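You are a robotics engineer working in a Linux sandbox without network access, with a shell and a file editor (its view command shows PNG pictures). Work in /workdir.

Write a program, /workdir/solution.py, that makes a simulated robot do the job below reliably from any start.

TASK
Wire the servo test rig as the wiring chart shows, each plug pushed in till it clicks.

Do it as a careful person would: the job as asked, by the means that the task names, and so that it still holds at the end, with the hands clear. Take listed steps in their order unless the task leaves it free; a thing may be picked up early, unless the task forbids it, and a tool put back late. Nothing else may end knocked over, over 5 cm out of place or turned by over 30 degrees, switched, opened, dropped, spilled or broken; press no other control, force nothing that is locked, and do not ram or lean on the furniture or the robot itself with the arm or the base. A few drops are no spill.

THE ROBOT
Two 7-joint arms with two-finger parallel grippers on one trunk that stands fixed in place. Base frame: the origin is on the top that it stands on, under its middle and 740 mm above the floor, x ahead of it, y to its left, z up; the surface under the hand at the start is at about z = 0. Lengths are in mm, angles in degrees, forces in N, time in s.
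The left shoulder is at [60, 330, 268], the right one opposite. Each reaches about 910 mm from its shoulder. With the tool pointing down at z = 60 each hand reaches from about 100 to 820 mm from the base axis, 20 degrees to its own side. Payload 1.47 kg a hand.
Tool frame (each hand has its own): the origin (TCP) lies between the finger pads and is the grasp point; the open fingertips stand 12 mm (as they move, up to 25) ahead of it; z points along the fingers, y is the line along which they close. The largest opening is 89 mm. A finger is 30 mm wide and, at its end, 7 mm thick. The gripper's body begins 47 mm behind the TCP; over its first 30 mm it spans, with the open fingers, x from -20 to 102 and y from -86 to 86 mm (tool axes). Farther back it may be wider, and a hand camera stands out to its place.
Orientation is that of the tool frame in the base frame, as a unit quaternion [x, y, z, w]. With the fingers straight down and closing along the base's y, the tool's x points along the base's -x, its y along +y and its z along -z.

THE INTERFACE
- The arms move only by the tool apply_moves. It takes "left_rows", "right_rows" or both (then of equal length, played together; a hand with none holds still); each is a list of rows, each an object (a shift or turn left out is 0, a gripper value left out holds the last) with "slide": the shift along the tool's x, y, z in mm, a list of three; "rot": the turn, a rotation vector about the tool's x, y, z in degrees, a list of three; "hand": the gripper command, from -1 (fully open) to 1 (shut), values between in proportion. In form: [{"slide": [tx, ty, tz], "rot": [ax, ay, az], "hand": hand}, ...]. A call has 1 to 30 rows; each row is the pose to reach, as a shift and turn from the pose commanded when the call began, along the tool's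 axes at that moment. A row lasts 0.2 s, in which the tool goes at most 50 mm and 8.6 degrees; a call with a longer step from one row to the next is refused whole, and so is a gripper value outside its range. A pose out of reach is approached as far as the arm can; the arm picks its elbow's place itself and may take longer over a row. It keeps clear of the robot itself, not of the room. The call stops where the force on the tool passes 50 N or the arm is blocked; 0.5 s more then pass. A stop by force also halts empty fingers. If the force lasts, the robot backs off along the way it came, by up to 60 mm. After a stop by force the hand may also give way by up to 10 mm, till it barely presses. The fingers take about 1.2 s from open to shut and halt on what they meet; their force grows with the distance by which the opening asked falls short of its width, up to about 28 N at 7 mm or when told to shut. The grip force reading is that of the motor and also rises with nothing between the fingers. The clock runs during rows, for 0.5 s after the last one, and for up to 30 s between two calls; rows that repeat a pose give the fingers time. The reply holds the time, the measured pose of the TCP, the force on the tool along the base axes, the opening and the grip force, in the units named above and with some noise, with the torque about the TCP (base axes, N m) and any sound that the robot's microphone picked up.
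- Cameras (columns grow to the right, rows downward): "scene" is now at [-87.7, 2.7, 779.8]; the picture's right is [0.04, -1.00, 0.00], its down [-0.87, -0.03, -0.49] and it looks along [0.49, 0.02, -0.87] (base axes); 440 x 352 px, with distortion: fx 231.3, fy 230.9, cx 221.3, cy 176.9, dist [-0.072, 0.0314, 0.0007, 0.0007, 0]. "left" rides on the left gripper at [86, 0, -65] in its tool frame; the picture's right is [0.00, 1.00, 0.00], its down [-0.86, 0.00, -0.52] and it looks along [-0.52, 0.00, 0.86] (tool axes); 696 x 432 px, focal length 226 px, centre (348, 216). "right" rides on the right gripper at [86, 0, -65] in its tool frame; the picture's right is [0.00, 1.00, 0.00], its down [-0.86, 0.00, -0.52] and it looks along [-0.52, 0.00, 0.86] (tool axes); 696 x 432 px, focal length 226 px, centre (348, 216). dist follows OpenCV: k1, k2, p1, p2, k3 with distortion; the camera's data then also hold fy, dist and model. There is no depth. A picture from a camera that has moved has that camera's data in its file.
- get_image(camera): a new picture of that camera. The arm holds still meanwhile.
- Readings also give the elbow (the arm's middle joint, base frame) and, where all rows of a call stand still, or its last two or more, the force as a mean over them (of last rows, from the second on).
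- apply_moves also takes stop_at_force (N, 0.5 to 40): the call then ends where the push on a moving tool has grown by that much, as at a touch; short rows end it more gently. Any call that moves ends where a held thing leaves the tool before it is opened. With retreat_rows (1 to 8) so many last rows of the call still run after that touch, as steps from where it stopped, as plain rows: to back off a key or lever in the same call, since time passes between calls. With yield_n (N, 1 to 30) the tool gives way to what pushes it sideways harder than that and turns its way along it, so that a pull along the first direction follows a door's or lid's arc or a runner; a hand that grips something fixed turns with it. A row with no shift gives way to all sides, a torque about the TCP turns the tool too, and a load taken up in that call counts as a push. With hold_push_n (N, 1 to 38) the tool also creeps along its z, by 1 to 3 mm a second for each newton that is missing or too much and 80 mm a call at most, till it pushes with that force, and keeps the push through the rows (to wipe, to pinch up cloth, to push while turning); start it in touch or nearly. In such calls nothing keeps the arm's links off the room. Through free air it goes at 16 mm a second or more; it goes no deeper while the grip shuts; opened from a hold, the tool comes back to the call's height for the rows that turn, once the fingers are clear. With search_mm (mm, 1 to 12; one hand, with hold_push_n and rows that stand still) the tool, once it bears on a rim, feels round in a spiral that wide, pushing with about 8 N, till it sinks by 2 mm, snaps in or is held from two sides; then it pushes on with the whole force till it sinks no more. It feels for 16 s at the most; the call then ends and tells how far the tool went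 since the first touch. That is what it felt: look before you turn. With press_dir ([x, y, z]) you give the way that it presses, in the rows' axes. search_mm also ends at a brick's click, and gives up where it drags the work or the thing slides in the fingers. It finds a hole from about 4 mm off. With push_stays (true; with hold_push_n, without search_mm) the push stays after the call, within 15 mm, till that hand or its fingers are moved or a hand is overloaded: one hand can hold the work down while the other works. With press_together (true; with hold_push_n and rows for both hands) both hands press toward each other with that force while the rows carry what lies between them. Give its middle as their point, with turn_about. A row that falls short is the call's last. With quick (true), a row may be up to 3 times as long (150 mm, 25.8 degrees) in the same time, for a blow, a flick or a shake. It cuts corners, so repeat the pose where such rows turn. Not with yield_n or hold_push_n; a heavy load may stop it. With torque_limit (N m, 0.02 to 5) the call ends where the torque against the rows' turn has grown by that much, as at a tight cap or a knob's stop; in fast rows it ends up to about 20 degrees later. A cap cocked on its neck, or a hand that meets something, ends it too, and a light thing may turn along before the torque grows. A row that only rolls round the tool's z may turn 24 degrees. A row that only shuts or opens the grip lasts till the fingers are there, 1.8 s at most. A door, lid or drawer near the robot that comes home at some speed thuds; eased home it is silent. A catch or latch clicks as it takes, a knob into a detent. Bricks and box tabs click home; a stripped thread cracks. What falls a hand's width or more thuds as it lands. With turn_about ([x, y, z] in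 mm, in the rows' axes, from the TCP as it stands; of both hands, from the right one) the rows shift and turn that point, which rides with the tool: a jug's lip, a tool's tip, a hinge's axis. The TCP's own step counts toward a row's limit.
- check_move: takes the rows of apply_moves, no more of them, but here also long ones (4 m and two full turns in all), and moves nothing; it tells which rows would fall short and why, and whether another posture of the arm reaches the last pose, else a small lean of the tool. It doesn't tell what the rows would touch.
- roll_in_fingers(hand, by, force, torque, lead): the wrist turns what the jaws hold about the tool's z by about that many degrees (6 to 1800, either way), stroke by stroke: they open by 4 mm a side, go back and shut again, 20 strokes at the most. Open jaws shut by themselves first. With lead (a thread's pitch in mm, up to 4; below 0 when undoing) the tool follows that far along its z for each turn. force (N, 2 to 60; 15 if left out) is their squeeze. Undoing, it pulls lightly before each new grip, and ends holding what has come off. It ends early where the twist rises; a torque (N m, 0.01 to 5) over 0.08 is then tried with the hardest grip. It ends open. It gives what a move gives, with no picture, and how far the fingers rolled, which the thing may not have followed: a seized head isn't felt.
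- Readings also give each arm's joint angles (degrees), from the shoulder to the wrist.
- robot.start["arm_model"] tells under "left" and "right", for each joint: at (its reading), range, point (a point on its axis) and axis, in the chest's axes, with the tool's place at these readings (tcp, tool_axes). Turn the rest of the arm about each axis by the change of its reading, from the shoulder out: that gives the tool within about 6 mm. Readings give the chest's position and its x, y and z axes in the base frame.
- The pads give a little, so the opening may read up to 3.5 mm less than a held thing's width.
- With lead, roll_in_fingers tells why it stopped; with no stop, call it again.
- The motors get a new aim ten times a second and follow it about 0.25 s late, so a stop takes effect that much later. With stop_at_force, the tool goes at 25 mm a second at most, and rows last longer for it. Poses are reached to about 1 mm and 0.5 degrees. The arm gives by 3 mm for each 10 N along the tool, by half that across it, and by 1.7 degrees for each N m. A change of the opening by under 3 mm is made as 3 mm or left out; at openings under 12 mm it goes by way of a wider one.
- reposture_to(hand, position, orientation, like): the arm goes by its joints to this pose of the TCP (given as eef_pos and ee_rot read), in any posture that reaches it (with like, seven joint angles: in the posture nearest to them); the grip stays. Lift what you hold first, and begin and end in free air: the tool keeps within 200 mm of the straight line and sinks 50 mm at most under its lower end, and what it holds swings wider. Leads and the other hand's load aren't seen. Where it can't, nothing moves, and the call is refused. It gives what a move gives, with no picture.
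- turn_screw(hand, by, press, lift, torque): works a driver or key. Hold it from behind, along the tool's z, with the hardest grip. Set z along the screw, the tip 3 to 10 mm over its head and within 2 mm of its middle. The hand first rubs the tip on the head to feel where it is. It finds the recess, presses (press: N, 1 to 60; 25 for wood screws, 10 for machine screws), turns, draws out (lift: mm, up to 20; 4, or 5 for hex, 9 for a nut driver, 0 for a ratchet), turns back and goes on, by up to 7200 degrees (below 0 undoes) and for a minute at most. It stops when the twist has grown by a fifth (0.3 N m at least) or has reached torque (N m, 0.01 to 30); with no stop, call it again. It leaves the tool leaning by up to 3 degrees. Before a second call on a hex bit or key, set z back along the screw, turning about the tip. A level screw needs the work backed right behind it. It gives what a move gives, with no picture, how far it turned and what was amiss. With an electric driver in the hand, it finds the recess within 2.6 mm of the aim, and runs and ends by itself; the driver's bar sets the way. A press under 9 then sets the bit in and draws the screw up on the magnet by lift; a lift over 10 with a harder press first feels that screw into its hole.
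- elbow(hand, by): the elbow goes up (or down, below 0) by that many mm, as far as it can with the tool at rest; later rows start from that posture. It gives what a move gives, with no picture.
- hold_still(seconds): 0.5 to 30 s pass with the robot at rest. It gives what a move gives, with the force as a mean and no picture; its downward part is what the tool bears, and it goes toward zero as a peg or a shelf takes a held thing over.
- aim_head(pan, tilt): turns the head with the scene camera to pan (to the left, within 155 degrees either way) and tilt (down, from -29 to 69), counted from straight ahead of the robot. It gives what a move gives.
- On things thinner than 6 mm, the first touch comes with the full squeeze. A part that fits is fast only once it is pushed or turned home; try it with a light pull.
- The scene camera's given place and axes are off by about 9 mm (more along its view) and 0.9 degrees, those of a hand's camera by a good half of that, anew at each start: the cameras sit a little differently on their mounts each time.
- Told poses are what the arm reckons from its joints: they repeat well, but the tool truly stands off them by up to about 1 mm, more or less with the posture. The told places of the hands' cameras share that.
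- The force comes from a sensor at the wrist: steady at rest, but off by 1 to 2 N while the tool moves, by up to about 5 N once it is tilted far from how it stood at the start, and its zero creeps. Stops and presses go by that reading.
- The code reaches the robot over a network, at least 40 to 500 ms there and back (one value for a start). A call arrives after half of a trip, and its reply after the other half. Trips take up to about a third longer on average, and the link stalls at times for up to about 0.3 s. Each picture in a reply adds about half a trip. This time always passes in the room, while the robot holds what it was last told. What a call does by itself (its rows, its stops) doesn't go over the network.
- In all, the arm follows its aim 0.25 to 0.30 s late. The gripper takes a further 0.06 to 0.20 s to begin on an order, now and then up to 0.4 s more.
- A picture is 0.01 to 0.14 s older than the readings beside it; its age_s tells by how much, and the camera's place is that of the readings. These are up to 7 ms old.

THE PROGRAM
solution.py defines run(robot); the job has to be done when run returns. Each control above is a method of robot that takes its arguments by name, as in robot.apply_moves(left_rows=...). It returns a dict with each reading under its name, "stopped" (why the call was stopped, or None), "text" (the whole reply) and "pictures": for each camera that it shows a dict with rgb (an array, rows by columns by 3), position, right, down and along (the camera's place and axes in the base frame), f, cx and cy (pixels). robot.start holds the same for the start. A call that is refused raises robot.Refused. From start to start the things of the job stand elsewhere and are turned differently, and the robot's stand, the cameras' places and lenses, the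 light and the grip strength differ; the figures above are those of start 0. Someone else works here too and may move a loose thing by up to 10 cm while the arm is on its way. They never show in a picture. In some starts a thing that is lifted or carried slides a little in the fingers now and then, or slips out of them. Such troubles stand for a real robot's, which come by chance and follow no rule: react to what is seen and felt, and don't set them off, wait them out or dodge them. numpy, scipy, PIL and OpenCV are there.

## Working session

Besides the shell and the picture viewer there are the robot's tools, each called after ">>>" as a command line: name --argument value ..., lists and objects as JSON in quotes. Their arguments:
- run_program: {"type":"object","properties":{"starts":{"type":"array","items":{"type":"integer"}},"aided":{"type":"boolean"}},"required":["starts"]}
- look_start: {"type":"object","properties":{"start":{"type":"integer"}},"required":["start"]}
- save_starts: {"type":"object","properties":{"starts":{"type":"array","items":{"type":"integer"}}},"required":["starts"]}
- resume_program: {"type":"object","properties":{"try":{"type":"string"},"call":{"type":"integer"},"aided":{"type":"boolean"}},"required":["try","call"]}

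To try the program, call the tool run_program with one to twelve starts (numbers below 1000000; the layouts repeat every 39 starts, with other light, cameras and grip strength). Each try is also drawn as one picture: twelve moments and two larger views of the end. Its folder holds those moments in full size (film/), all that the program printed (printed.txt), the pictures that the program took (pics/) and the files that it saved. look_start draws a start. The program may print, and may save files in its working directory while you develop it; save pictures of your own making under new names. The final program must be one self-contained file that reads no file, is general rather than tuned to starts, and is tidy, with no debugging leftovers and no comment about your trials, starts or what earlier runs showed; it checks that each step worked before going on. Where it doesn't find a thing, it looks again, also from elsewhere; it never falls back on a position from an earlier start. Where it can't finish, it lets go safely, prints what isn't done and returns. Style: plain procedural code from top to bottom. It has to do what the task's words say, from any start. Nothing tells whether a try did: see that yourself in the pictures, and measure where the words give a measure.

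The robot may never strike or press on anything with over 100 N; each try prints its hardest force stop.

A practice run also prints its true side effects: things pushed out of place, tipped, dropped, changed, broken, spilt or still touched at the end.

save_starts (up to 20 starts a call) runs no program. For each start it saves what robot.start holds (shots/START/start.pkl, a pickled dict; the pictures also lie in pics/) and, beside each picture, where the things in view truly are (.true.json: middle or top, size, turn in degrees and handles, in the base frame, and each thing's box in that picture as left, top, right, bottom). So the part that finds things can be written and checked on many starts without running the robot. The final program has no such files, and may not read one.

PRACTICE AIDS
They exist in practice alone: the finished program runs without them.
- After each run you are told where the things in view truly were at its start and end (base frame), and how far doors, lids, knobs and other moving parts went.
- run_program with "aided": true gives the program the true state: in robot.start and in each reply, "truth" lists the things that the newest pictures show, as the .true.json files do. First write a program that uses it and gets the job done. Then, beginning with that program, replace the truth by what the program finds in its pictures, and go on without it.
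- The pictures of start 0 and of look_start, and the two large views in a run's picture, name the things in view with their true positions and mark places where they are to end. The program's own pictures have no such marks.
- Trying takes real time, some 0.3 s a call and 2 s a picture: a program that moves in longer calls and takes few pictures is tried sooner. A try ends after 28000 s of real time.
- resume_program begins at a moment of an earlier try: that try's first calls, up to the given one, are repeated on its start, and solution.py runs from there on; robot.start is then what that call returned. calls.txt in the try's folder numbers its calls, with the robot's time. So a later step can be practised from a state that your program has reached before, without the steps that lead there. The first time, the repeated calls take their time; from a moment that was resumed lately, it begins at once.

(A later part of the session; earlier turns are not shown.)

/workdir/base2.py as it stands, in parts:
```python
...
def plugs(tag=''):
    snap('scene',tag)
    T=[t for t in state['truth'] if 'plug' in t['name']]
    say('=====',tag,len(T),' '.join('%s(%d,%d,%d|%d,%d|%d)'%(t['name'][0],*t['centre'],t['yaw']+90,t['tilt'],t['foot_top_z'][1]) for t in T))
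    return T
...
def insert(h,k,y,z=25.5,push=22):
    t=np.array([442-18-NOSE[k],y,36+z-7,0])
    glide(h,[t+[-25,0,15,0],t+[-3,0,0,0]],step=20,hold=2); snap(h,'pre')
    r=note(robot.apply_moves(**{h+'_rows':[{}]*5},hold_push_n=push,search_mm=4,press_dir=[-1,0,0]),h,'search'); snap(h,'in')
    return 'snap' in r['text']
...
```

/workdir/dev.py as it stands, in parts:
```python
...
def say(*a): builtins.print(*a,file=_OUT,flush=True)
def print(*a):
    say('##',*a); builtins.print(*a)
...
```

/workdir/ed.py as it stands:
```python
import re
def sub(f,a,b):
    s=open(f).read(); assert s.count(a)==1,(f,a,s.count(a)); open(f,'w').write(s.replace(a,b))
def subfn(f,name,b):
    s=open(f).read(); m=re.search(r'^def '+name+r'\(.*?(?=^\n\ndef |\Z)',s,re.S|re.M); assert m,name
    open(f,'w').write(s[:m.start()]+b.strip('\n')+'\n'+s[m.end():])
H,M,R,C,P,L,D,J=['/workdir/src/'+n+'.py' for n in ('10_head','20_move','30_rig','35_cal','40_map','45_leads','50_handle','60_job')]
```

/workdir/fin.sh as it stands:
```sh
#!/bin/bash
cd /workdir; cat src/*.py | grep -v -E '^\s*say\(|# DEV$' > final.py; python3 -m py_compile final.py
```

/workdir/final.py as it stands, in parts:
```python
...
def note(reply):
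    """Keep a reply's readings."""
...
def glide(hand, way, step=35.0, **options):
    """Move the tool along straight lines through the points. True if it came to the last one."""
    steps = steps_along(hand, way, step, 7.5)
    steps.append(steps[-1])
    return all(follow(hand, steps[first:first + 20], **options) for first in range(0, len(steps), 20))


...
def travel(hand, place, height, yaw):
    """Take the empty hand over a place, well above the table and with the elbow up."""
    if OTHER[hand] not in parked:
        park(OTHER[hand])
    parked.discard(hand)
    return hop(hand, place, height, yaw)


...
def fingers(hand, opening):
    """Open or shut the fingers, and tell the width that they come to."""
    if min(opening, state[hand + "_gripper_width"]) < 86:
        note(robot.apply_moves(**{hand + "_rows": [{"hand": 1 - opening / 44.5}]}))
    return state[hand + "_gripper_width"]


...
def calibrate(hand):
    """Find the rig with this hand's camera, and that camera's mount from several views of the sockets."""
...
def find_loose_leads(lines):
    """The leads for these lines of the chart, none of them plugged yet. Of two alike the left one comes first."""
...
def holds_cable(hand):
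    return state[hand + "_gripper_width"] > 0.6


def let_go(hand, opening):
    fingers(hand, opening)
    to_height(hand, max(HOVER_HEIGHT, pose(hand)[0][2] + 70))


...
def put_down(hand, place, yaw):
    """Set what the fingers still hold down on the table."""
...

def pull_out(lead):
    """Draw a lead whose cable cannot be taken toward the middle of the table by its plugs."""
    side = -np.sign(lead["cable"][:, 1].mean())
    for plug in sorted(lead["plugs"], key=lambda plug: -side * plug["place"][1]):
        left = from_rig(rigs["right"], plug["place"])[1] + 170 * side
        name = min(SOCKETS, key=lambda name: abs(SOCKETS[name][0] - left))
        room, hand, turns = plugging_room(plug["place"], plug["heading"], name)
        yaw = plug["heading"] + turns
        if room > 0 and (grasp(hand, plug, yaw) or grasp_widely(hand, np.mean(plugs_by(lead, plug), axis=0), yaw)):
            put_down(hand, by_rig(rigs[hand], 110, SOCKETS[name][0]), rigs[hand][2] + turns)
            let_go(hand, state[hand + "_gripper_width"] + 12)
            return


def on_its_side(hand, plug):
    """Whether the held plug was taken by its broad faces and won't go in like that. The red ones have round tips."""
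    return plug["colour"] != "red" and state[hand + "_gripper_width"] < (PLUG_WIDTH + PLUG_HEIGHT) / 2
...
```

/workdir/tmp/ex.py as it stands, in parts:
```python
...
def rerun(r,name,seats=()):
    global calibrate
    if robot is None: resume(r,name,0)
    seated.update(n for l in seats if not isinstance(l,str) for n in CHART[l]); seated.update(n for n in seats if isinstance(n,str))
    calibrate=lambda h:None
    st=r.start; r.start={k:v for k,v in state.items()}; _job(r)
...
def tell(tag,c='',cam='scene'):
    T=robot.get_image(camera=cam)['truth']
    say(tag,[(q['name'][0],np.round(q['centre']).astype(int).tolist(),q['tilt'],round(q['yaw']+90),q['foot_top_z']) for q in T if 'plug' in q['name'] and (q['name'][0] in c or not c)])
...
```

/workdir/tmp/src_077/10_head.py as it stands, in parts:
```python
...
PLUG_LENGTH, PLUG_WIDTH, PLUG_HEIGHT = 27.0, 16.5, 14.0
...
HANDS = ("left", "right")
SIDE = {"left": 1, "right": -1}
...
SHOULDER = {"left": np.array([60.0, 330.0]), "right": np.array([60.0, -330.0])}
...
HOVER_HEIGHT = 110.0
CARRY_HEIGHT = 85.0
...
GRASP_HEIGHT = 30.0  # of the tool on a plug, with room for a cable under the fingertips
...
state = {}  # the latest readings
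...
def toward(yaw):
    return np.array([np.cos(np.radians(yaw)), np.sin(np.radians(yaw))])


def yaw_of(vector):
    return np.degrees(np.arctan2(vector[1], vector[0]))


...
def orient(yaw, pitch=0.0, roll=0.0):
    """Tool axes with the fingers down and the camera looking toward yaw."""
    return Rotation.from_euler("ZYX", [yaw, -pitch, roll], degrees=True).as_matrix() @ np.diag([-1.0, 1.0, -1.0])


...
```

```bash
cd /workdir && grep -E "^    |^now|REFUSED" runs/079_start3106/log.txt | cut -c1-420
```

```text
now [('c', [170, -200, 7], 90, -4, [0.0, 14.0]), ('c', [186, -236, 7], 90, 12, [0.0, 14.0])]
    right 170 0 -15 True [ 169.2 -199.8  109.4] [65.7, -69.2, -22.7, 181.1, -22.5, 68.3, -113.8] right hand would fall short: row 5 (row 5: joint 2, 4 at its end (1 is at the shoulder); short by 16.0 mm and 0.0 degrees; another posture of the arm reaches the last pose)
    right 170 -60 -15 True [ 169.  -199.6  109.7] [67.5, -70.5, -24.9, 181.1, -24.9, 69.3, -52.2] right hand would fall short: row 5 (row 5: joint 2, 4 at its end (1 is at the shoulder); short by 9.0 mm and 0.0 degrees; another posture of the arm reaches the last pose)
    right 150 0 -35 True [ 154.8 -215.5  110. ] [86.3, -94.5, -46.2, 181.2, -46.1, 93.6, -92.7] right hand would fall short: row 2, 3, 4, 5 (row 2: joint 2, 4 at its end (1 is at the shoulder); short by 8.0 mm and 0.0 degrees; another posture of the arm reaches the last pose)
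    right 150 -60 -35 True [ 156.5 -214.5  110.3] [86.0, -93.2, -45.6, 181.1, -45.7, 92.5, -33.3] right hand would fall short: row 2, 3, 4, 5 (row 2: joint 2, 4 at its end (1 is at the shoulder); short by 8.0 mm and 0.0 degrees; another posture of the arm reaches the last pose)
20 reposture<hop<travel reposture_to REFUSED it found no way there; nothing moved {'hand': 'right', 'position': [143.5623892592501, -230.41422239453283, 190.0], 'like': [68.00000000000001, -10.0, -30.0, 130.0, 0.0, 60.0, -112.0], 'orientation': [0.0, 1.0, 0.0, 0.0]}
    right 130 0 -55 False [ 156.  -214.9  189.6] [96.9, -89.9, -30.8, 168.6, -31.5, 99.8, -29.0] right hand would fall short: row 6, 7, 8, 9 (row 6: joint 2, 4 at its end (1 is at the shoulder); short by 19.0 mm and 7.0 degrees; another posture of the arm reaches the last pose)
    right 130 -60 -55 True [ 144.  -229.7  111. ] [97.1, -115.5, -52.1, 181.2, -51.7, 114.9, -21.5] right hand would fall short: row 1, 2, 3, 4, 5 (row 1: joint 2, 4 at its end (1 is at the shoulder); short by 18.0 mm and 0.0 degrees; no clear posture reaches the last pose from here; it does with the tool turned by [-8.0, 13.0, 0.0] degrees about the base axes)
30 reposture<hop<travel reposture_to REFUSED it found no way there; nothing moved {'hand': 'left', 'position': [169.2738936467117, -199.77244466977368, 190.0], 'like': [78.34529559133094, -10.0, 0.0, 130.0, 0.0, 60.0, -101.65470440866906], 'orientation': [0.0, 1.0, 0.0, 0.0]}
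    left 170 0 -40 False [431.6  65.2 226.5] [31.1, -2.4, 4.3, 119.9, 0.2, 62.3, -107.6] left hand would fall short: row 22 (row 22: the arm would meet the other arm; short by 12.0 mm and 1.0 degrees; no clear posture reaches the last pose from here; it does with the tool turned by [-15.0, 0.0, 0.0] degrees about the base axes)
33 reposture<hop<travel reposture_to REFUSED it found no way there; nothing moved {'hand': 'left', 'position': [169.2738936467117, -199.77244466977368, 190.0], 'like': [78.34529559133094, -10.0, 0.0, 130.0, 0.0, 60.0, -41.65470440866906], 'orientation': [-0.4999999999999999, 0.8660254037844386, 0.0, 0.0]}
    left 170 60 -91 False [332.3 -86.6 208.3] [54.1, 6.5, 2.8, 112.4, -0.2, 61.2, -74.5] left hand would fall short: row 14 (row 14: the arm would meet the other arm; short by 16.0 mm and 1.0 degrees; no clear posture reaches the last pose from here; it does with the tool turned by [-14.0, -4.0, 0.0] degrees about the base axes)
35 reposture<hop<travel reposture_to REFUSED it found no way there; nothing moved {'hand': 'left', 'position': [156.41814145298093, -215.09333353215334, 190.0], 'like': [79.96906550691622, -10.0, 0.0, 130.0, 0.0, 60.0, -100.03093449308378], 'orientation': [0.0, 1.0, 0.0, 0.0]}
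    left 150 0 -60 False [332.3 -86.6 208.3] [54.1, 6.5, 2.8, 112.4, -0.2, 61.2, -74.5] left hand would fall short: row 14, 15 (row 14: the arm would meet the other arm; short by 21.0 mm and 4.0 degrees; no clear posture reaches the last pose from here; it does with the tool turned by [-15.0, 0.0, 0.0] degrees about the base axes)
37 reposture<hop<travel reposture_to REFUSED it found no way there; nothing moved {'hand': 'left', 'position': [156.41814145298093, -215.09333353215334, 190.0], 'like': [79.96906550691622, -10.0, 0.0, 130.0, 0.0, 60.0, -40.03093449308378], 'orientation': [-0.4999999999999999, 0.8660254037844386, 0.0, 0.0]}
    left 150 60 -110 False [332.3 -86.6 208.3] [54.1, 6.5, 2.8, 112.4, -0.2, 61.2, -74.5] left hand would fall short: row 14, 15 (row 14: the arm would meet the other arm; short by 21.0 mm and 1.0 degrees; no clear posture reaches the last pose from here; it does with the tool turned by [-13.0, 8.0, 0.0] degrees about the base axes)
39 reposture<hop<travel reposture_to REFUSED it found no way there; nothing moved {'hand': 'left', 'position': [143.5623892592501, -230.41422239453289, 190.0], 'like': [81.51920959107622, -10.0, 0.0, 130.0, 0.0, 60.0, -98.48079040892378], 'orientation': [0.0, 1.0, 0.0, 0.0]}
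    left 130 0 -80 False [332.3 -86.6 208.3] [54.1, 6.5, 2.8, 112.4, -0.2, 61.2, -74.5] left hand would fall short: row 12, 13, 14, 15 (row 12: the arm would meet the other arm; short by 4.0 mm and 1.0 degrees; no clear posture reaches the last pose from here; it does with the tool turned by [-15.0, 0.0, 0.0] degrees about the base axes)
41 reposture<hop<travel reposture_to REFUSED it found no way there; nothing moved {'hand': 'left', 'position': [143.5623892592501, -230.41422239453289, 190.0], 'like': [81.51920959107622, -10.0, 0.0, 130.0, 0.0, 60.0, -38.48079040892378], 'orientation': [-0.4999999999999999, 0.8660254037844386, 0.0, 0.0]}
    left 130 60 -128 False [332.3 -86.6 208.3] [54.1, 6.5, 2.8, 112.4, -0.2, 61.2, -74.5] left hand would fall short: row 12, 13, 14, 15 (row 12: the arm would meet the other arm; short by 4.0 mm and 0.0 degrees; no clear posture reaches the last pose from here; it does with the tool turned by [-26.0, 15.0, 0.0] degrees about the base axes)
```

```bash
cd /workdir && python3 - <<'EOF'
exec(open('ed.py').read())
sub(D,'''def pull_out(lead):
    """Draw a lead whose cable cannot be taken toward the middle of the table by its plugs."""
''','''def reach_in(hand, plug):
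    """Draw a plug away from an arm's foot, where the tool comes down only if it leans outward. True if it got hold."""
    away = yaw_of(plug["place"] - SHOULDER[hand])
    turned = SIDE[hand] * (90 + (SIDE[hand] * (plug["heading"] - away) - 90) % 180)
    angles, clear = [away + turned, *(-25 * toward(turned))], SHOULDER[hand] + 270 * toward(away)
    along = orient(*angles)[:, 2]
    grip = np.r_[plug["place"], PLUG_HEIGHT / 2] - (GRASP_HEIGHT - PLUG_HEIGHT / 2) * along
    if not travel(hand, clear, HOVER_HEIGHT, angles[0]):
        return False
    fingers(hand, 32)
    over = [*(grip - 50 * along), *angles]
    if glide(hand, [[*clear, HOVER_HEIGHT, *angles], over], step=20):
        glide(hand, [[*grip, *angles]], step=5, stop_at_force=4)
    held = fingers(hand, 0) > 12
    glide(hand, [over, [*clear, CARRY_HEIGHT, angles[0]]], step=15)
    if held:
        put_down(hand, clear, angles[0])
    let_go(hand, 28)
    return held


def pull_out(lead):
    """Draw a lead whose cable cannot be taken toward the middle of the table by its plugs."""
''')
sub(D,'''            let_go(hand, state[hand + "_gripper_width"] + 12)
            return
''','''            let_go(hand, state[hand + "_gripper_width"] + 12)
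            return
    for plug, hand in product(lead["plugs"], HANDS):
        if np.linalg.norm(plug["place"] - SHOULDER[hand]) < 215 and reach_in(hand, plug):
            return
''')
EOF
python3 - <<'EOF'
import sys; sys.path.insert(0,'/workdir')
exec(open('/workdir/src/10_head.py').read())
for hand,away,heading in (('right',50,-4),('right',50,120),('right',0,-80),('left',-50,10),('left',-50,-130)):
    turned = SIDE[hand] * (90 + (SIDE[hand] * (heading - away) - 90) % 180)
    angles=[away + turned, *(-25 * toward(turned))]
    al=orient(*angles)[:,2]
    print(hand,away,heading,np.round(angles),'wrist leans toward',round(yaw_of(-al[:2])),round(np.degrees(np.arccos(-al[2]))), 'closing',round(yaw_of(orient(*angles)[:2,1])))
EOF
cat > ex21.py <<'EOF'
def run(r):
    global robot
    robot=r; note(r.start)
    for hand in HANDS: calibrate(hand)
    leads=find_loose_leads(range(5))
    say('   ',{k:[(np.round(p['place']),p['heading']) for p in l['plugs']] for k,l in leads.items()})
    pull_out(leads[2]); tell('now','c')
    rerun(r,None)
EOF
cat exr.py exh.py ex21.py > tmp/ex.py; ./mk.sh tmp/ex.py
```

```text
right 50 -4 [-184.   15.  -20.] wrist leans toward -59 25 closing -99
right 50 120 [-60.   9.  23.] wrist leans toward -169 25 closing 34
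right 0 -80 [-260.    4.  -25.] wrist leans toward -161 25 closing -172
left -50 10 [190.  13.  22.] wrist leans toward 71 25 closing -75
left -50 -130 [ 50.   4. -25.] wrist leans toward 149 25 closing 138
```

```bash
cd /workdir && python3 - <<'EOF'
exec(open('ed.py').read())
sub(D,'*(-25 * toward(turned))]','*(-25 * toward(-turned))]')
exec(open('/workdir/src/10_head.py').read())
for hand,away,heading in (('right',50,-4),('right',50,120),('right',0,-80),('left',-50,10),('left',-50,-130)):
    turned = SIDE[hand] * (90 + (SIDE[hand] * (heading - away) - 90) % 180)
    angles=[away + turned, *(-25 * toward(-turned))]
    al=orient(*angles)[:,2]
    print(hand,away,heading,np.round(angles),'wrist leans toward',round(yaw_of(-al[:2])),round(np.degrees(np.arccos(-al[2]))), 'closing',round(yaw_of(orient(*angles)[:2,1])))
EOF
cat exr.py exh.py ex21.py > tmp/ex.py; ./mk.sh tmp/ex.py
```

```text
right 50 -4 [-184.   15.   20.] wrist leans toward 51 25 closing -89
right 50 120 [-60.   9. -23.] wrist leans toward 49 25 closing 26
right 0 -80 [-260.    4.   25.] wrist leans toward 1 25 closing -168
left -50 10 [190.  13. -22.] wrist leans toward -51 25 closing -85
left -50 -130 [50.  4. 25.] wrist leans toward -49 25 closing 142
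```

>>> resume_program --try "078_start3106" --call 108 --aided true

```text
start 3106: the program ran to its end; ended at 1354 s after 656 calls; force stops 0; side effects: none; picture: runs/080_start3106/film.png
truly, at the start (base frame, mm): power lead middle [241.0, 31.0, 3.0]; power plug middle [348.0, 30.0, 7.0], turned -113.0 degrees; power plug middle [317.0, -44.0, 7.0], turned -113.0 degrees; bus lead middle [256.0, 139.0, 3.0]; bus plug middle [357.0, 179.0, 7.0], turned -90.0 degrees; bus plug middle [357.0, 99.0, 7.0], turned -90.0 degrees; camera lead middle [244.0, -198.0, 4.0]; camera plug middle [346.0, -229.0, 7.0], turned -126.0 degrees; camera plug middle [297.0, -291.0, 7.0], turned -131.0 degrees; power lead middle [288.0, 240.0, 3.0]; power plug middle [356.0, 322.0, 7.0], turned -62.0 degrees; power plug middle [394.0, 252.0, 7.0], turned -62.0 degrees; bus lead middle [232.0, -137.0, 4.0]; bus plug middle [329.0, -91.0, 7.0], turned -85.0 degrees; bus plug middle [336.0, -169.0, 7.0], turned -88.0 degrees; wiring chart middle [626.0, -5.0, 133.0], turned -92.0 degrees
truly, at the end (base frame, mm): power lead middle [332.0, 110.0, 19.0]; power plug middle [429.0, 146.0, 36.0], turned -90.0 degrees; power plug middle [429.0, 73.0, 36.0], turned -90.0 degrees; bus lead middle [334.0, -97.0, 21.0]; bus plug middle [430.0, -27.0, 36.0], turned -90.0 degrees; bus plug middle [430.0, -168.0, 36.0], turned -90.0 degrees; camera lead middle [334.0, -40.0, 22.0]; camera plug middle [428.0, -101.0, 36.0], turned 90.0 degrees; camera plug middle [428.0, 23.0, 36.0], turned 90.0 degrees; power lead middle [332.0, 236.0, 19.0]; power plug middle [429.0, 278.0, 36.0], turned -90.0 degrees; power plug middle [429.0, 194.0, 36.0], turned -90.0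 degrees; bus lead middle [332.0, -248.0, 19.0]; bus plug middle [430.0, -212.0, 36.0], turned -90.0 degrees; bus plug middle [431.0, -285.0, 36.0], turned -90.0 degrees; spare wheel middle [360.0, -770.0, 13.0], turned 40.0 degrees
No click yet at controller POWER.
All ten plugs have clicked home.
```

```bash
cd /workdir; grep -E "^    |^now|reach_in" runs/080_start3106/log.txt | cut -c1-260 | head -30; ./fin.sh; awk 'length>120' final.py; diff tmp/final_077.py final.py
```

```text
    {0: [(array([356., 322.]), np.int64(29)), (array([395., 252.]), np.int64(28))], 1: [(array([349.,  30.]), np.int64(-21)), (array([316., -45.]), np.int64(-19))], 2: [(array([ 171., -200.]), np.int64(-3)), (array([ 187., -240.]), np.int64(9))], 3: [(array([3
114 reposture<hop<travel<reach_in r 388.7 -367.8 189.8 yaw 89 F -0.2 0.2 -0.1 w 88.5 0.1 j -23 16 78 t 343.4  
115 reposture<hop<travel<reach_in r 235.1 -124.2 190.2 yaw 177 F -0.4 0.0 -0.1 w 88.5 0.0 j 48 2 52 t 345.6  
117 fingers<reach_in<pull_out r 235.4 -124.9 109.9 yaw 177 F -0.3 0.2 0.1 w 31.5 0.0 j 47 2 51 t 349.0  
118 follow<glide<reach_in<pull_out r 189.3 -176.4 73.1 yaw 176 pitch 15.3 F -0.3 0.3 0.0 w 31.5 0.1 j 46 4 50 t 351.5  
119 follow<glide<reach_in<pull_out r 178.5 -191.5 33.3 yaw 176 pitch 15.2 F -0.9 0.3 2.7 w 31.2 0.0 j 46 4 50 t 354.3  ['stopped in row 11 (right hand): the force on the tool changed by as much as was asked']
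120 fingers<reach_in<pull_out r 178.5 -191.5 33.2 yaw 176 pitch 15.2 F -0.3 0.2 -0.1 w 18.9 27.9 j 46 4 50 t 355.8  
121 follow<glide<reach_in<pull_out r 236.1 -123.9 85.1 yaw 176 F -0.3 0.3 -0.2 w 18.9 28.0 j 46 4 50 t 358.3  
123 follow<glide<put_down<reach_in r 234.7 -125.0 84.8 yaw 176 F -0.3 0.3 -0.2 w 18.9 27.7 j 46 5 51 t 360.5  
124 follow<glide<put_down<reach_in r 235.4 -123.8 40.2 yaw 176 F -0.3 0.3 0.1 w 18.0 27.6 j 45 5 50 t 363.4  ['stopped in row 4 (right hand): the force on the tool changed by as much as was asked']
125 fingers<let_go<reach_in<pull_out r 235.4 -123.7 40.2 yaw 176 F -0.2 0.2 0.1 w 27.6 0.0 j 45 5 50 t 364.7  
now [('c', [235, -124, 7], 90, -8, [0.0, 14.0]), ('c', [196, -239, 7], 90, -24, [0.0, 14.0])]
1069a1070,1090
> def reach_in(hand, plug):
>     """Draw a plug away from an arm's foot, where the tool comes down only if it leans outward. True if it got hold."""
>     away = yaw_of(plug["place"] - SHOULDER[hand])
>     turned = SIDE[hand] * (90 + (SIDE[hand] * (plug["heading"] - away) - 90) % 180)
>     angles, clear = [away + turned, *(-25 * toward(-turned))], SHOULDER[hand] + 270 * toward(away)
>     along = orient(*angles)[:, 2]
>     grip = np.r_[plug["place"], PLUG_HEIGHT / 2] - (GRASP_HEIGHT - PLUG_HEIGHT / 2) * along
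>     if not travel(hand, clear, HOVER_HEIGHT, angles[0]):
>         return False
>     fingers(hand, 32)
>     over = [*(grip - 50 * along), *angles]
>     if glide(hand, [[*clear, HOVER_HEIGHT, *angles], over], step=20):
>         glide(hand, [[*grip, *angles]], step=5, stop_at_force=4)
>     held = fingers(hand, 0) > 12
>     glide(hand, [over, [*clear, CARRY_HEIGHT, angles[0]]], step=15)
>     if held:
>         put_down(hand, clear, angles[0])
>     let_go(hand, 28)
>     return held
> 
> 
1080a1102,1104
>             return
>     for plug, hand in product(lead["plugs"], HANDS):
>         if np.linalg.norm(plug["place"] - SHOULDER[hand]) < 215 and reach_in(hand, plug):
```

```bash
cd /workdir && python3 - <<'EOF'
exec(open('ed.py').read())
sub(D,'''    held = fingers(hand, 0) > 12
    glide(hand, [over,''','''    fingers(hand, 0)
    held = holds_cable(hand)
    glide(hand, [over,''')
EOF
./fin.sh && cp final.py solution.py && cp final.py tmp/final_081.py && awk 'length>120' solution.py; grep -n -E "say\(|DEV|truth|open\(|pickle" solution.py; sed -n '/^def reach_in/,/^def on_its_side/p' solution.py
```

```text
def reach_in(hand, plug):
    """Draw a plug away from an arm's foot, where the tool comes down only if it leans outward. True if it got hold."""
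    away = yaw_of(plug["place"] - SHOULDER[hand])
    turned = SIDE[hand] * (90 + (SIDE[hand] * (plug["heading"] - away) - 90) % 180)
    angles, clear = [away + turned, *(-25 * toward(-turned))], SHOULDER[hand] + 270 * toward(away)
    along = orient(*angles)[:, 2]
    grip = np.r_[plug["place"], PLUG_HEIGHT / 2] - (GRASP_HEIGHT - PLUG_HEIGHT / 2) * along
    if not travel(hand, clear, HOVER_HEIGHT, angles[0]):
        return False
    fingers(hand, 32)
    over = [*(grip - 50 * along), *angles]
    if glide(hand, [[*clear, HOVER_HEIGHT, *angles], over], step=20):
        glide(hand, [[*grip, *angles]], step=5, stop_at_force=4)
    fingers(hand, 0)
    held = holds_cable(hand)
    glide(hand, [over, [*clear, CARRY_HEIGHT, angles[0]]], step=15)
    if held:
        put_down(hand, clear, angles[0])
    let_go(hand, 28)
    return held


def pull_out(lead):
    """Draw a lead whose cable cannot be taken toward the middle of the table by its plugs."""
    side = -np.sign(lead["cable"][:, 1].mean())
    for plug in sorted(lead["plugs"], key=lambda plug: -side * plug["place"][1]):
        left = from_rig(rigs["right"], plug["place"])[1] + 170 * side
        name = min(SOCKETS, key=lambda name: abs(SOCKETS[name][0] - left))
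        room, hand, turns = plugging_room(plug["place"], plug["heading"], name)
        yaw = plug["heading"] + turns
        if room > 0 and (grasp(hand, plug, yaw) or grasp_widely(hand, np.mean(plugs_by(lead, plug), axis=0), yaw)):
            put_down(hand, by_rig(rigs[hand], 110, SOCKETS[name][0]), rigs[hand][2] + turns)
            let_go(hand, state[hand + "_gripper_width"] + 12)
            return
    for plug, hand in product(lead["plugs"], HANDS):
        if np.linalg.norm(plug["place"] - SHOULDER[hand]) < 215 and reach_in(hand, plug):
            return


def on_its_side(hand, plug):
```

>>> run_program --starts '[5010,5011,5012,5013,5014,5015,5016,5017,5018,5019]'

```text
start 5010: the program ran to its end; ended at 955 s after 505 calls; force stops 0; side effects: none; picture: runs/081_start5010/film.png
truly, at the start (base frame, mm): power lead middle [262.0, -21.0, 3.0]; power plug middle [350.0, 41.0, 7.0], turned -78.0 degrees; power plug middle [367.0, -38.0, 7.0], turned -78.0 degrees; bus lead middle [183.0, 42.0, 4.0]; bus plug middle [287.0, 82.0, 7.0], turned -89.0 degrees; bus plug middle [282.0, 3.0, 7.0], turned -90.0 degrees; camera lead middle [263.0, -292.0, 3.0]; camera plug middle [363.0, -256.0, 7.0], turned -92.0 degrees; camera plug middle [360.0, -336.0, 7.0], turned -92.0 degrees; power lead middle [232.0, 291.0, 3.0]; power plug middle [333.0, 328.0, 7.0], turned -92.0 degrees; power plug middle [330.0, 248.0, 7.0], turned -92.0 degrees; bus lead middle [231.0, -148.0, 3.0]; bus plug middle [333.0, -111.0, 7.0], turned -92.0 degrees; bus plug middle [331.0, -191.0, 7.0], turned -91.0 degrees; wiring chart middle [625.0, 0.0, 133.0], turned -90.0 degrees
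truly, at the end (base frame, mm): power lead middle [332.0, 110.0, 19.0]; power plug middle [429.0, 146.0, 36.0], turned -90.0 degrees; power plug middle [429.0, 73.0, 36.0], turned -90.0 degrees; bus lead middle [334.0, -97.0, 21.0]; bus plug middle [430.0, -27.0, 36.0], turned -90.0 degrees; bus plug middle [430.0, -168.0, 36.0], turned -90.0 degrees; camera lead middle [333.0, -39.0, 18.0]; camera plug middle [428.0, 23.0, 36.0], turned -90.0 degrees; camera plug middle [429.0, -101.0, 36.0], turned -90.0 degrees; power lead middle [332.0, 236.0, 19.0]; power plug middle [429.0, 278.0, 37.0], turned -90.0 degrees; power plug middle [429.0, 194.0, 36.0], turned -90.0 degrees; bus lead middle [332.0, -248.0, 19.0]; bus plug middle [430.0, -212.0, 36.0], turned -90.0 degrees; bus plug middle [430.0, -285.0, 36.0], turned -91.0 degrees; spare wheel middle [360.0, -770.0, 13.0], turned 40.0 degrees
All ten plugs have clicked home.

start 5011: the program ran to its end; ended at 1102 s after 518 calls; force stops 0; side effects: none; picture: runs/081_start5011/film.png
truly, at the start (base frame, mm): power lead middle [287.0, -44.0, 10.0]; power plug middle [358.0, 34.0, 7.0], turned -65.0 degrees; power plug middle [392.0, -39.0, 7.0], turned -65.0 degrees; bus lead middle [261.0, 157.0, 3.0]; bus plug middle [369.0, 163.0, 7.0], turned -108.0 degrees; bus plug middle [344.0, 87.0, 7.0], turned -108.0 degrees; camera lead middle [269.0, -317.0, 3.0]; camera plug middle [355.0, -253.0, 7.0], turned -76.0 degrees; camera plug middle [375.0, -331.0, 7.0], turned -76.0 degrees; power lead middle [295.0, 260.0, 3.0]; power plug middle [385.0, 318.0, 7.0], turned -79.0 degrees; power plug middle [399.0, 239.0, 7.0], turned -79.0 degrees; bus lead middle [193.0, -53.0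, 3.0]; bus plug middle [291.0, -7.0, 7.0], turned -86.0 degrees; bus plug middle [296.0, -87.0, 7.0], turned -86.0 degrees; wiring chart middle [628.0, 2.0, 133.0], turned -90.0 degrees
truly, at the end (base frame, mm): power lead middle [332.0, 109.0, 24.0]; power plug middle [429.0, 146.0, 36.0], turned -90.0 degrees; power plug middle [429.0, 73.0, 36.0], turned -90.0 degrees; bus lead middle [334.0, -97.0, 21.0]; bus plug middle [430.0, -27.0, 36.0], turned -90.0 degrees; bus plug middle [430.0, -168.0, 36.0], turned -90.0 degrees; camera lead middle [333.0, -39.0, 18.0]; camera plug middle [428.0, 23.0, 35.0], turned -90.0 degrees; camera plug middle [428.0, -101.0, 36.0], turned -90.0 degrees; power lead middle [332.0, 235.0, 19.0]; power plug middle [429.0, 278.0, 36.0], turned -90.0 degrees; power plug middle [429.0, 194.0, 36.0], turned -89.0 degrees; bus lead middle [332.0, -249.0, 19.0]; bus plug middle [430.0, -212.0, 36.0], turned -90.0 degrees; bus plug middle [430.0, -285.0, 36.0], turned -90.0 degrees; spare wheel middle [360.0, -770.0, 13.0], turned 40.0 degrees
All ten plugs have clicked home.

start 5012: the program ran to its end; ended at 1156 s after 621 calls; force stops 0; side effects: none; picture: runs/081_start5012/film.png
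truly, at the start (base frame, mm): power lead middle [297.0, 76.0, 5.0]; power plug middle [400.0, 101.0, 7.0], turned -99.0 degrees; power plug middle [387.0, 22.0, 7.0], turned -99.0 degrees; bus lead middle [264.0, 169.0, 3.0]; bus plug middle [357.0, 225.0, 7.0], turned -82.0 degrees; bus plug middle [370.0, 146.0, 7.0], turned -80.0 degrees; camera lead middle [277.0, -264.0, 3.0]; camera plug middle [340.0, -178.0, 7.0], turned -59.0 degrees; camera plug middle [382.0, -247.0, 7.0], turned -59.0 degrees; power lead middle [170.0, 207.0, 4.0]; power plug middle [253.0, 275.0, 7.0], turned -73.0 degrees; power plug middle [276.0, 199.0, 8.0], turned -73.0 degrees; bus lead middle [176.0, 53.0, 3.0]; bus plug middle [285.0, 49.0, 7.0], turned -114.0 degrees; bus plug middle [253.0, -24.0, 7.0], turned -114.0 degrees; wiring chart middle [632.0, 58.0, 133.0], turned -90.0 degrees
truly, at the end (base frame, mm): power lead middle [332.0, 156.0, 20.0]; power plug middle [429.0, 196.0, 36.0], turned -90.0 degrees; power plug middle [429.0, 123.0, 36.0], turned -90.0 degrees; bus lead middle [334.0, -49.0, 21.0]; bus plug middle [430.0, 23.0, 36.0], turned -90.0 degrees; camera lead middle [333.0, 10.0, 19.0]; camera plug middle [428.0, 73.0, 37.0], turned -90.0 degrees; camera plug middle [428.0, -51.0, 36.0], turned -89.0 degrees; power lead middle [332.0, 286.0, 19.0]; power plug middle [429.0, 328.0, 36.0], turned -90.0 degrees; power plug middle [429.0, 244.0, 36.0], turned -90.0 degrees; bus lead middle [332.0, -198.0, 19.0]; bus plug middle [431.0, -162.0, 36.0], turned -90.0 degrees; bus plug middle [430.0, -235.0, 36.0], turned -90.0 degrees; spare wheel middle [360.0, -720.0, 13.0], turned 40.0 degrees; spare wheel middle [450.0, -750.0, 13.0], turned 0.0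 degrees
No click yet at controller CAMERA.
All ten plugs have clicked home.

start 5013: the program ran to its end; ended at 918 s after 523 calls; force stops 0; side effects: none; picture: runs/081_start5013/film.png
truly, at the start (base frame, mm): power lead middle [281.0, -11.0, 3.0]; power plug middle [368.0, 51.0, 7.0], turned -76.0 degrees; power plug middle [387.0, -27.0, 7.0], turned -76.0 degrees; bus lead middle [287.0, 128.0, 4.0]; bus plug middle [388.0, 170.0, 7.0], turned -88.0 degrees; bus plug middle [388.0, 90.0, 7.0], turned -90.0 degrees; camera lead middle [280.0, -232.0, 3.0]; camera plug middle [386.0, -227.0, 7.0], turned -110.0 degrees; camera plug middle [359.0, -303.0, 7.0], turned -110.0 degrees; power lead middle [283.0, 220.0, 3.0]; power plug middle [347.0, 306.0, 7.0], turned -57.0 degrees; power plug middle [388.0, 239.0, 7.0], turned -59.0 degrees; bus lead middle [291.0, -114.0, 3.0]; bus plug middle [396.0, -85.0, 7.0], turned -96.0 degrees; bus plug middle [387.0, -164.0, 7.0], turned -96.0 degrees; wiring chart middle [625.0, 0.0, 133.0], turned -90.0 degrees
truly, at the end (base frame, mm): power lead middle [332.0, 110.0, 19.0]; power plug middle [429.0, 146.0, 36.0], turned -90.0 degrees; power plug middle [429.0, 73.0, 36.0], turned -90.0 degrees; bus lead middle [334.0, -97.0, 21.0]; bus plug middle [430.0, -27.0, 36.0], turned -90.0 degrees; bus plug middle [430.0, -168.0, 36.0], turned -90.0 degrees; camera lead middle [333.0, -39.0, 18.0]; camera plug middle [428.0, 23.0, 36.0], turned -90.0 degrees; camera plug middle [428.0, -101.0, 36.0], turned -90.0 degrees; power lead middle [332.0, 236.0, 19.0]; power plug middle [429.0, 278.0, 36.0], turned -90.0 degrees; power plug middle [429.0, 194.0, 36.0], turned -90.0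 degrees; bus lead middle [332.0, -248.0, 19.0]; bus plug middle [430.0, -212.0, 36.0], turned -90.0 degrees; bus plug middle [430.0, -285.0, 36.0], turned -90.0 degrees; spare wheel middle [360.0, -770.0, 13.0], turned 40.0 degrees
No click yet at shoulder OUT.
All ten plugs have clicked home.

start 5014: the program ran to its end; ended at 1536 s after 772 calls; force stops 0; side effects: none; picture: runs/081_start5014/film.png
truly, at the start (base frame, mm): power lead middle [234.0, 101.0, 4.0]; power plug middle [341.0, 149.0, 7.0], turned -82.0 degrees; power plug middle [322.0, 65.0, 7.0], turned -83.0 degrees; bus lead middle [236.0, 248.0, 3.0]; bus plug middle [338.0, 275.0, 7.0], turned -96.0 degrees; bus plug middle [335.0, 206.0, 7.0], turned -95.0 degrees; camera lead middle [292.0, -159.0, 3.0]; camera plug middle [398.0, -143.0, 7.0], turned -103.0 degrees; camera plug middle [379.0, -221.0, 7.0], turned -103.0 degrees; power lead middle [273.0, 341.0, 3.0]; power plug middle [356.0, 409.0, 7.0], turned -72.0 degrees; power plug middle [380.0, 332.0, 7.0], turned -75.0 degrees; bus lead middle [228.0, 11.0, 4.0]; bus plug middle [325.0, 23.0, 7.0], turned -111.0 degrees; bus plug middle [323.0, -61.0, 7.0], turned -109.0 degrees; wiring chart middle [625.0, 102.0, 133.0], turned -88.0 degrees
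truly, at the end (base frame, mm): power lead middle [331.0, 208.0, 25.0]; power plug middle [429.0, 173.0, 36.0], turned 90.0 degrees; power plug middle [428.0, 246.0, 35.0], turned 90.0 degrees; bus lead middle [334.0, 2.0, 27.0]; bus plug middle [430.0, 73.0, 36.0], turned -90.0 degrees; bus plug middle [430.0, -68.0, 36.0], turned -90.0 degrees; camera lead middle [334.0, 61.0, 18.0]; camera plug middle [429.0, 123.0, 36.0], turned -90.0 degrees; camera plug middle [429.0, -1.0, 36.0], turned -90.0 degrees; power lead middle [332.0, 335.0, 19.0]; power plug middle [429.0, 378.0, 36.0], turned -90.0 degrees; power plug middle [429.0, 294.0, 36.0], turned -90.0 degrees; bus lead middle [332.0, -148.0, 19.0]; bus plug middle [430.0, -112.0, 36.0], turned -90.0 degrees; bus plug middle [430.0, -185.0, 36.0], turned -90.0 degrees; spare wheel middle [360.0, -670.0, 13.0], turned 40.0 degrees
All ten plugs have clicked home.

start 5015: the program ran to its end; ended at 1124 s after 522 calls; force stops 0; side effects: none; picture: runs/081_start5015/film.png
truly, at the start (base frame, mm): power lead middle [241.0, 20.0, 3.0]; power plug middle [342.0, 54.0, 7.0], turned -93.0 degrees; power plug middle [337.0, -26.0, 7.0], turned -93.0 degrees; bus lead middle [266.0, 138.0, 3.0]; bus plug middle [367.0, 178.0, 7.0], turned -90.0 degrees; bus plug middle [367.0, 98.0, 7.0], turned -90.0 degrees; camera lead middle [179.0, -201.0, 3.0]; camera plug middle [272.0, -149.0, 7.0], turned -83.0 degrees; camera plug middle [282.0, -228.0, 7.0], turned -83.0 degrees; power lead middle [186.0, 208.0, 4.0]; power plug middle [291.0, 230.0, 7.0], turned -101.0 degrees; power plug middle [276.0, 150.0, 8.0], turned -100.0 degrees; bus lead middle [287.0, -166.0, 3.0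]; bus plug middle [388.0, -126.0, 7.0], turned -90.0 degrees; bus plug middle [388.0, -206.0, 7.0], turned -90.0 degrees; wiring chart middle [625.0, 0.0, 133.0], turned -90.0 degrees
truly, at the end (base frame, mm): power lead middle [332.0, 110.0, 19.0]; power plug middle [429.0, 146.0, 36.0], turned -90.0 degrees; power plug middle [429.0, 73.0, 36.0], turned -90.0 degrees; bus lead middle [334.0, -97.0, 20.0]; bus plug middle [431.0, -27.0, 36.0], turned -90.0 degrees; bus plug middle [430.0, -168.0, 36.0], turned -90.0 degrees; camera lead middle [333.0, -38.0, 18.0]; camera plug middle [428.0, 23.0, 36.0], turned -90.0 degrees; camera plug middle [428.0, -101.0, 35.0], turned -90.0 degrees; power lead middle [331.0, 233.0, 23.0]; power plug middle [429.0, 278.0, 36.0], turned -82.0 degrees; power plug middle [429.0, 194.0, 36.0], turned -90.0 degrees; bus lead middle [332.0, -246.0, 18.0]; bus plug middle [430.0, -212.0, 36.0], turned -90.0 degrees; bus plug middle [430.0, -285.0, 36.0], turned -90.0 degrees; spare wheel middle [360.0, -770.0, 13.0], turned 40.0 degrees
All ten plugs have clicked home.

start 5016: the program ran to its end; ended at 1021 s after 500 calls; force stops 0; side effects: none; picture: runs/081_start5016/film.png
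truly, at the start (base frame, mm): power lead middle [250.0, 124.0, 3.0]; power plug middle [357.0, 127.0, 7.0], turned -110.0 degrees; power plug middle [329.0, 52.0, 7.0], turned -110.0 degrees; bus lead middle [296.0, 212.0, 3.0]; bus plug middle [393.0, 261.0, 7.0], turned -85.0 degrees; bus plug middle [400.0, 182.0, 7.0], turned -85.0 degrees; camera lead middle [277.0, -132.0, 3.0]; camera plug middle [383.0, -150.0, 7.0], turned -121.0 degrees; camera plug middle [341.0, -218.0, 7.0], turned -121.0 degrees; power lead middle [288.0, 435.0, 3.0]; power plug middle [394.0, 453.0, 7.0], turned -102.0 degrees; power plug middle [376.0, 375.0, 7.0], turned -102.0 degrees; bus lead middle [283.0, -31.0, 3.0]; bus plug middle [388.0, -7.0, 7.0], turned -99.0 degrees; bus plug middle [376.0, -86.0, 7.0], turned -99.0 degrees; wiring chart middle [625.0, 100.0, 133.0], turned -90.0 degrees
truly, at the end (base frame, mm): power lead middle [332.0, 210.0, 19.0]; power plug middle [429.0, 246.0, 36.0], turned -90.0 degrees; power plug middle [429.0, 173.0, 36.0], turned -90.0 degrees; bus lead middle [334.0, 3.0, 21.0]; bus plug middle [430.0, 73.0, 36.0], turned -89.0 degrees; bus plug middle [430.0, -68.0, 36.0], turned -90.0 degrees; camera lead middle [334.0, 61.0, 18.0]; camera plug middle [429.0, 123.0, 36.0], turned -90.0 degrees; camera plug middle [429.0, -1.0, 36.0], turned -90.0 degrees; power lead middle [332.0, 335.0, 20.0]; power plug middle [429.0, 378.0, 36.0], turned -90.0 degrees; power plug middle [428.0, 294.0, 37.0], turned -90.0 degrees; bus lead middle [332.0, -148.0, 19.0]; bus plug middle [430.0, -112.0, 36.0], turned -90.0 degrees; bus plug middle [430.0, -185.0, 36.0], turned -90.0 degrees; spare wheel middle [360.0, -670.0, 13.0], turned 40.0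 degrees
No click yet at stop IN.
All ten plugs have clicked home.

start 5017: the program ran to its end; ended at 969 s after 534 calls; force stops 0; side effects: none; picture: runs/081_start5017/film.png
truly, at the start (base frame, mm): power lead middle [241.0, 31.0, 3.0]; power plug middle [348.0, 30.0, 7.0], turned -113.0 degrees; power plug middle [317.0, -44.0, 7.0], turned -113.0 degrees; bus lead middle [256.0, 139.0, 3.0]; bus plug middle [357.0, 179.0, 7.0], turned -90.0 degrees; bus plug middle [357.0, 99.0, 7.0], turned -90.0 degrees; camera lead middle [244.0, -198.0, 4.0]; camera plug middle [346.0, -229.0, 7.0], turned -126.0 degrees; camera plug middle [297.0, -291.0, 7.0], turned -131.0 degrees; power lead middle [288.0, 240.0, 3.0]; power plug middle [356.0, 322.0, 7.0], turned -62.0 degrees; power plug middle [394.0, 252.0, 7.0], turned -62.0 degrees; bus lead middle [232.0, -137.0, 4.0]; bus plug middle [329.0, -91.0, 7.0], turned -85.0 degrees; bus plug middle [336.0, -169.0, 7.0], turned -88.0 degrees; wiring chart middle [626.0, -5.0, 133.0], turned -92.0 degrees
truly, at the end (base frame, mm): power lead middle [332.0, 110.0, 19.0]; power plug middle [429.0, 146.0, 36.0], turned -90.0 degrees; power plug middle [429.0, 73.0, 36.0], turned -90.0 degrees; bus lead middle [334.0, -97.0, 21.0]; bus plug middle [430.0, -27.0, 36.0], turned -90.0 degrees; bus plug middle [430.0, -168.0, 36.0], turned -90.0 degrees; camera lead middle [334.0, -39.0, 22.0]; camera plug middle [428.0, -101.0, 36.0], turned 90.0 degrees; camera plug middle [428.0, 23.0, 36.0], turned 90.0 degrees; power lead middle [332.0, 236.0, 19.0]; power plug middle [429.0, 278.0, 36.0], turned -90.0 degrees; power plug middle [429.0, 194.0, 36.0], turned -90.0 degrees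; bus lead middle [332.0, -249.0, 19.0]; bus plug middle [430.0, -212.0, 36.0], turned -90.0 degrees; bus plug middle [430.0, -285.0, 36.0], turned -90.0 degrees; spare wheel middle [360.0, -770.0, 13.0], turned 40.0 degrees
All ten plugs have clicked home.

start 5018: the program ran to its end; ended at 873 s after 501 calls; force stops 0; side effects: none; picture: runs/081_start5018/film.png
truly, at the start (base frame, mm): power lead middle [249.0, 74.0, 4.0]; power plug middle [353.0, 84.0, 7.0], turned -111.0 degrees; power plug middle [334.0, 5.0, 7.0], turned -109.0 degrees; bus lead middle [246.0, 160.0, 3.0]; bus plug middle [337.0, 225.0, 7.0], turned -74.0 degrees; bus plug middle [350.0, 148.0, 7.0], turned -72.0 degrees; camera lead middle [193.0, -184.0, 3.0]; camera plug middle [298.0, -168.0, 7.0], turned -103.0 degrees; camera plug middle [279.0, -246.0, 7.0], turned -104.0 degrees; power lead middle [258.0, 332.0, 3.0]; power plug middle [355.0, 377.0, 7.0], turned -88.0 degrees; power plug middle [359.0, 297.0, 7.0], turned -88.0 degrees; bus lead middle [276.0, -107.0, 3.0]; bus plug middle [371.0, -53.0, 7.0], turned -82.0 degrees; bus plug middle [382.0, -132.0, 7.0], turned -82.0 degrees; wiring chart middle [625.0, 50.0, 133.0], turned -90.0 degrees
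truly, at the end (base frame, mm): power lead middle [331.0, 160.0, 20.0]; power plug middle [428.0, 196.0, 37.0], turned -90.0 degrees; power plug middle [429.0, 123.0, 36.0], turned -91.0 degrees; bus lead middle [334.0, -47.0, 20.0]; bus plug middle [430.0, 23.0, 36.0], turned -89.0 degrees; bus plug middle [430.0, -118.0, 36.0], turned -90.0 degrees; camera lead middle [334.0, 11.0, 18.0]; camera plug middle [429.0, 73.0, 36.0], turned -90.0 degrees; camera plug middle [428.0, -51.0, 36.0], turned -90.0 degrees; power lead middle [332.0, 286.0, 19.0]; power plug middle [429.0, 328.0, 36.0], turned -90.0 degrees; power plug middle [429.0, 244.0, 36.0], turned -90.0 degrees; bus lead middle [332.0, -198.0, 19.0]; bus plug middle [430.0, -162.0, 36.0], turned -90.0 degrees; bus plug middle [430.0, -235.0, 36.0], turned -90.0 degrees; spare wheel middle [360.0, -720.0, 13.0], turned 40.0 degrees
All ten plugs have clicked home.

start 5019: the program ran to its end; ended at 1024 s after 487 calls; force stops 0; side effects: none; picture: runs/081_start5019/film.png
truly, at the start (base frame, mm): power lead middle [263.0, -38.0, 3.0]; power plug middle [365.0, -5.0, 7.0], turned -94.0 degrees; power plug middle [359.0, -84.0, 7.0], turned -94.0 degrees; bus lead middle [262.0, 62.0, 3.0]; bus plug middle [349.0, 127.0, 7.0], turned -75.0 degrees; bus plug middle [370.0, 49.0, 7.0], turned -75.0 degrees; camera lead middle [289.0, -377.0, 3.0]; camera plug middle [354.0, -293.0, 7.0], turned -60.0 degrees; camera plug middle [395.0, -362.0, 7.0], turned -60.0 degrees; power lead middle [259.0, 215.0, 3.0]; power plug middle [340.0, 285.0, 7.0], turned -71.0 degrees; power plug middle [366.0, 209.0, 7.0], turned -71.0 degrees; bus lead middle [298.0, -160.0, 3.0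]; bus plug middle [399.0, -121.0, 7.0], turned -91.0 degrees; bus plug middle [399.0, -201.0, 7.0], turned -91.0 degrees; wiring chart middle [624.0, -52.0, 133.0], turned -91.0 degrees
truly, at the end (base frame, mm): power lead middle [332.0, 60.0, 19.0]; power plug middle [429.0, 96.0, 36.0], turned -90.0 degrees; power plug middle [429.0, 23.0, 36.0], turned -90.0 degrees; bus lead middle [334.0, -147.0, 21.0]; bus plug middle [430.0, -77.0, 36.0], turned -90.0 degrees; bus plug middle [430.0, -218.0, 36.0], turned -90.0 degrees; camera lead middle [333.0, -88.0, 18.0]; camera plug middle [429.0, -27.0, 36.0], turned -90.0 degrees; camera plug middle [428.0, -151.0, 36.0], turned -91.0 degrees; power lead middle [332.0, 185.0, 19.0]; power plug middle [429.0, 228.0, 36.0], turned -90.0 degrees; power plug middle [429.0, 144.0, 36.0], turned -90.0 degrees; bus lead middle [332.0, -298.0, 19.0]; bus plug middle [430.0, -262.0, 36.0], turned -90.0 degrees; bus plug middle [430.0, -335.0, 36.0], turned -90.0 degrees; spare wheel middle [360.0, -820.0, 13.0], turned 40.0 degrees
All ten plugs have clicked home.
```

```bash
cd /workdir; cmp solution.py runs/081_start5012/solution.py && echo "solution.py is the tested file"; cat runs/081*/printed.txt | sort | uniq -c; python3 - <<'EOF'
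import glob,cv2,numpy as np
def pics(r): return sorted(glob.glob(f'/workdir/runs/{r}/pics/*.png'),key=lambda f:int(f.split('/')[-1].split('_')[0]))
ims=[]
for r,i in (('081_start5012',-4),('081_start5012',-5),('081_start5014',-2),('081_start5017',-3)):
    im=cv2.imread(pics(r)[i])[::-1,::-1]
    im=cv2.resize(im[170:400,180:520],None,fx=2,fy=2,interpolation=cv2.INTER_CUBIC)
    cv2.putText(im,r[-4:]+' '+pics(r)[i].split('/')[-1],(5,20),0,0.6,(255,255,0),2); ims.append(im)
cv2.imwrite('tmp/last.png',np.vstack([np.hstack(ims[:2]),np.hstack(ims[2:])]))
EOF
```

```text
solution.py is the tested file
     10 All ten plugs have clicked home.
      1 No click yet at controller CAMERA.
      1 No click yet at shoulder OUT.
      1 No click yet at stop IN.
```

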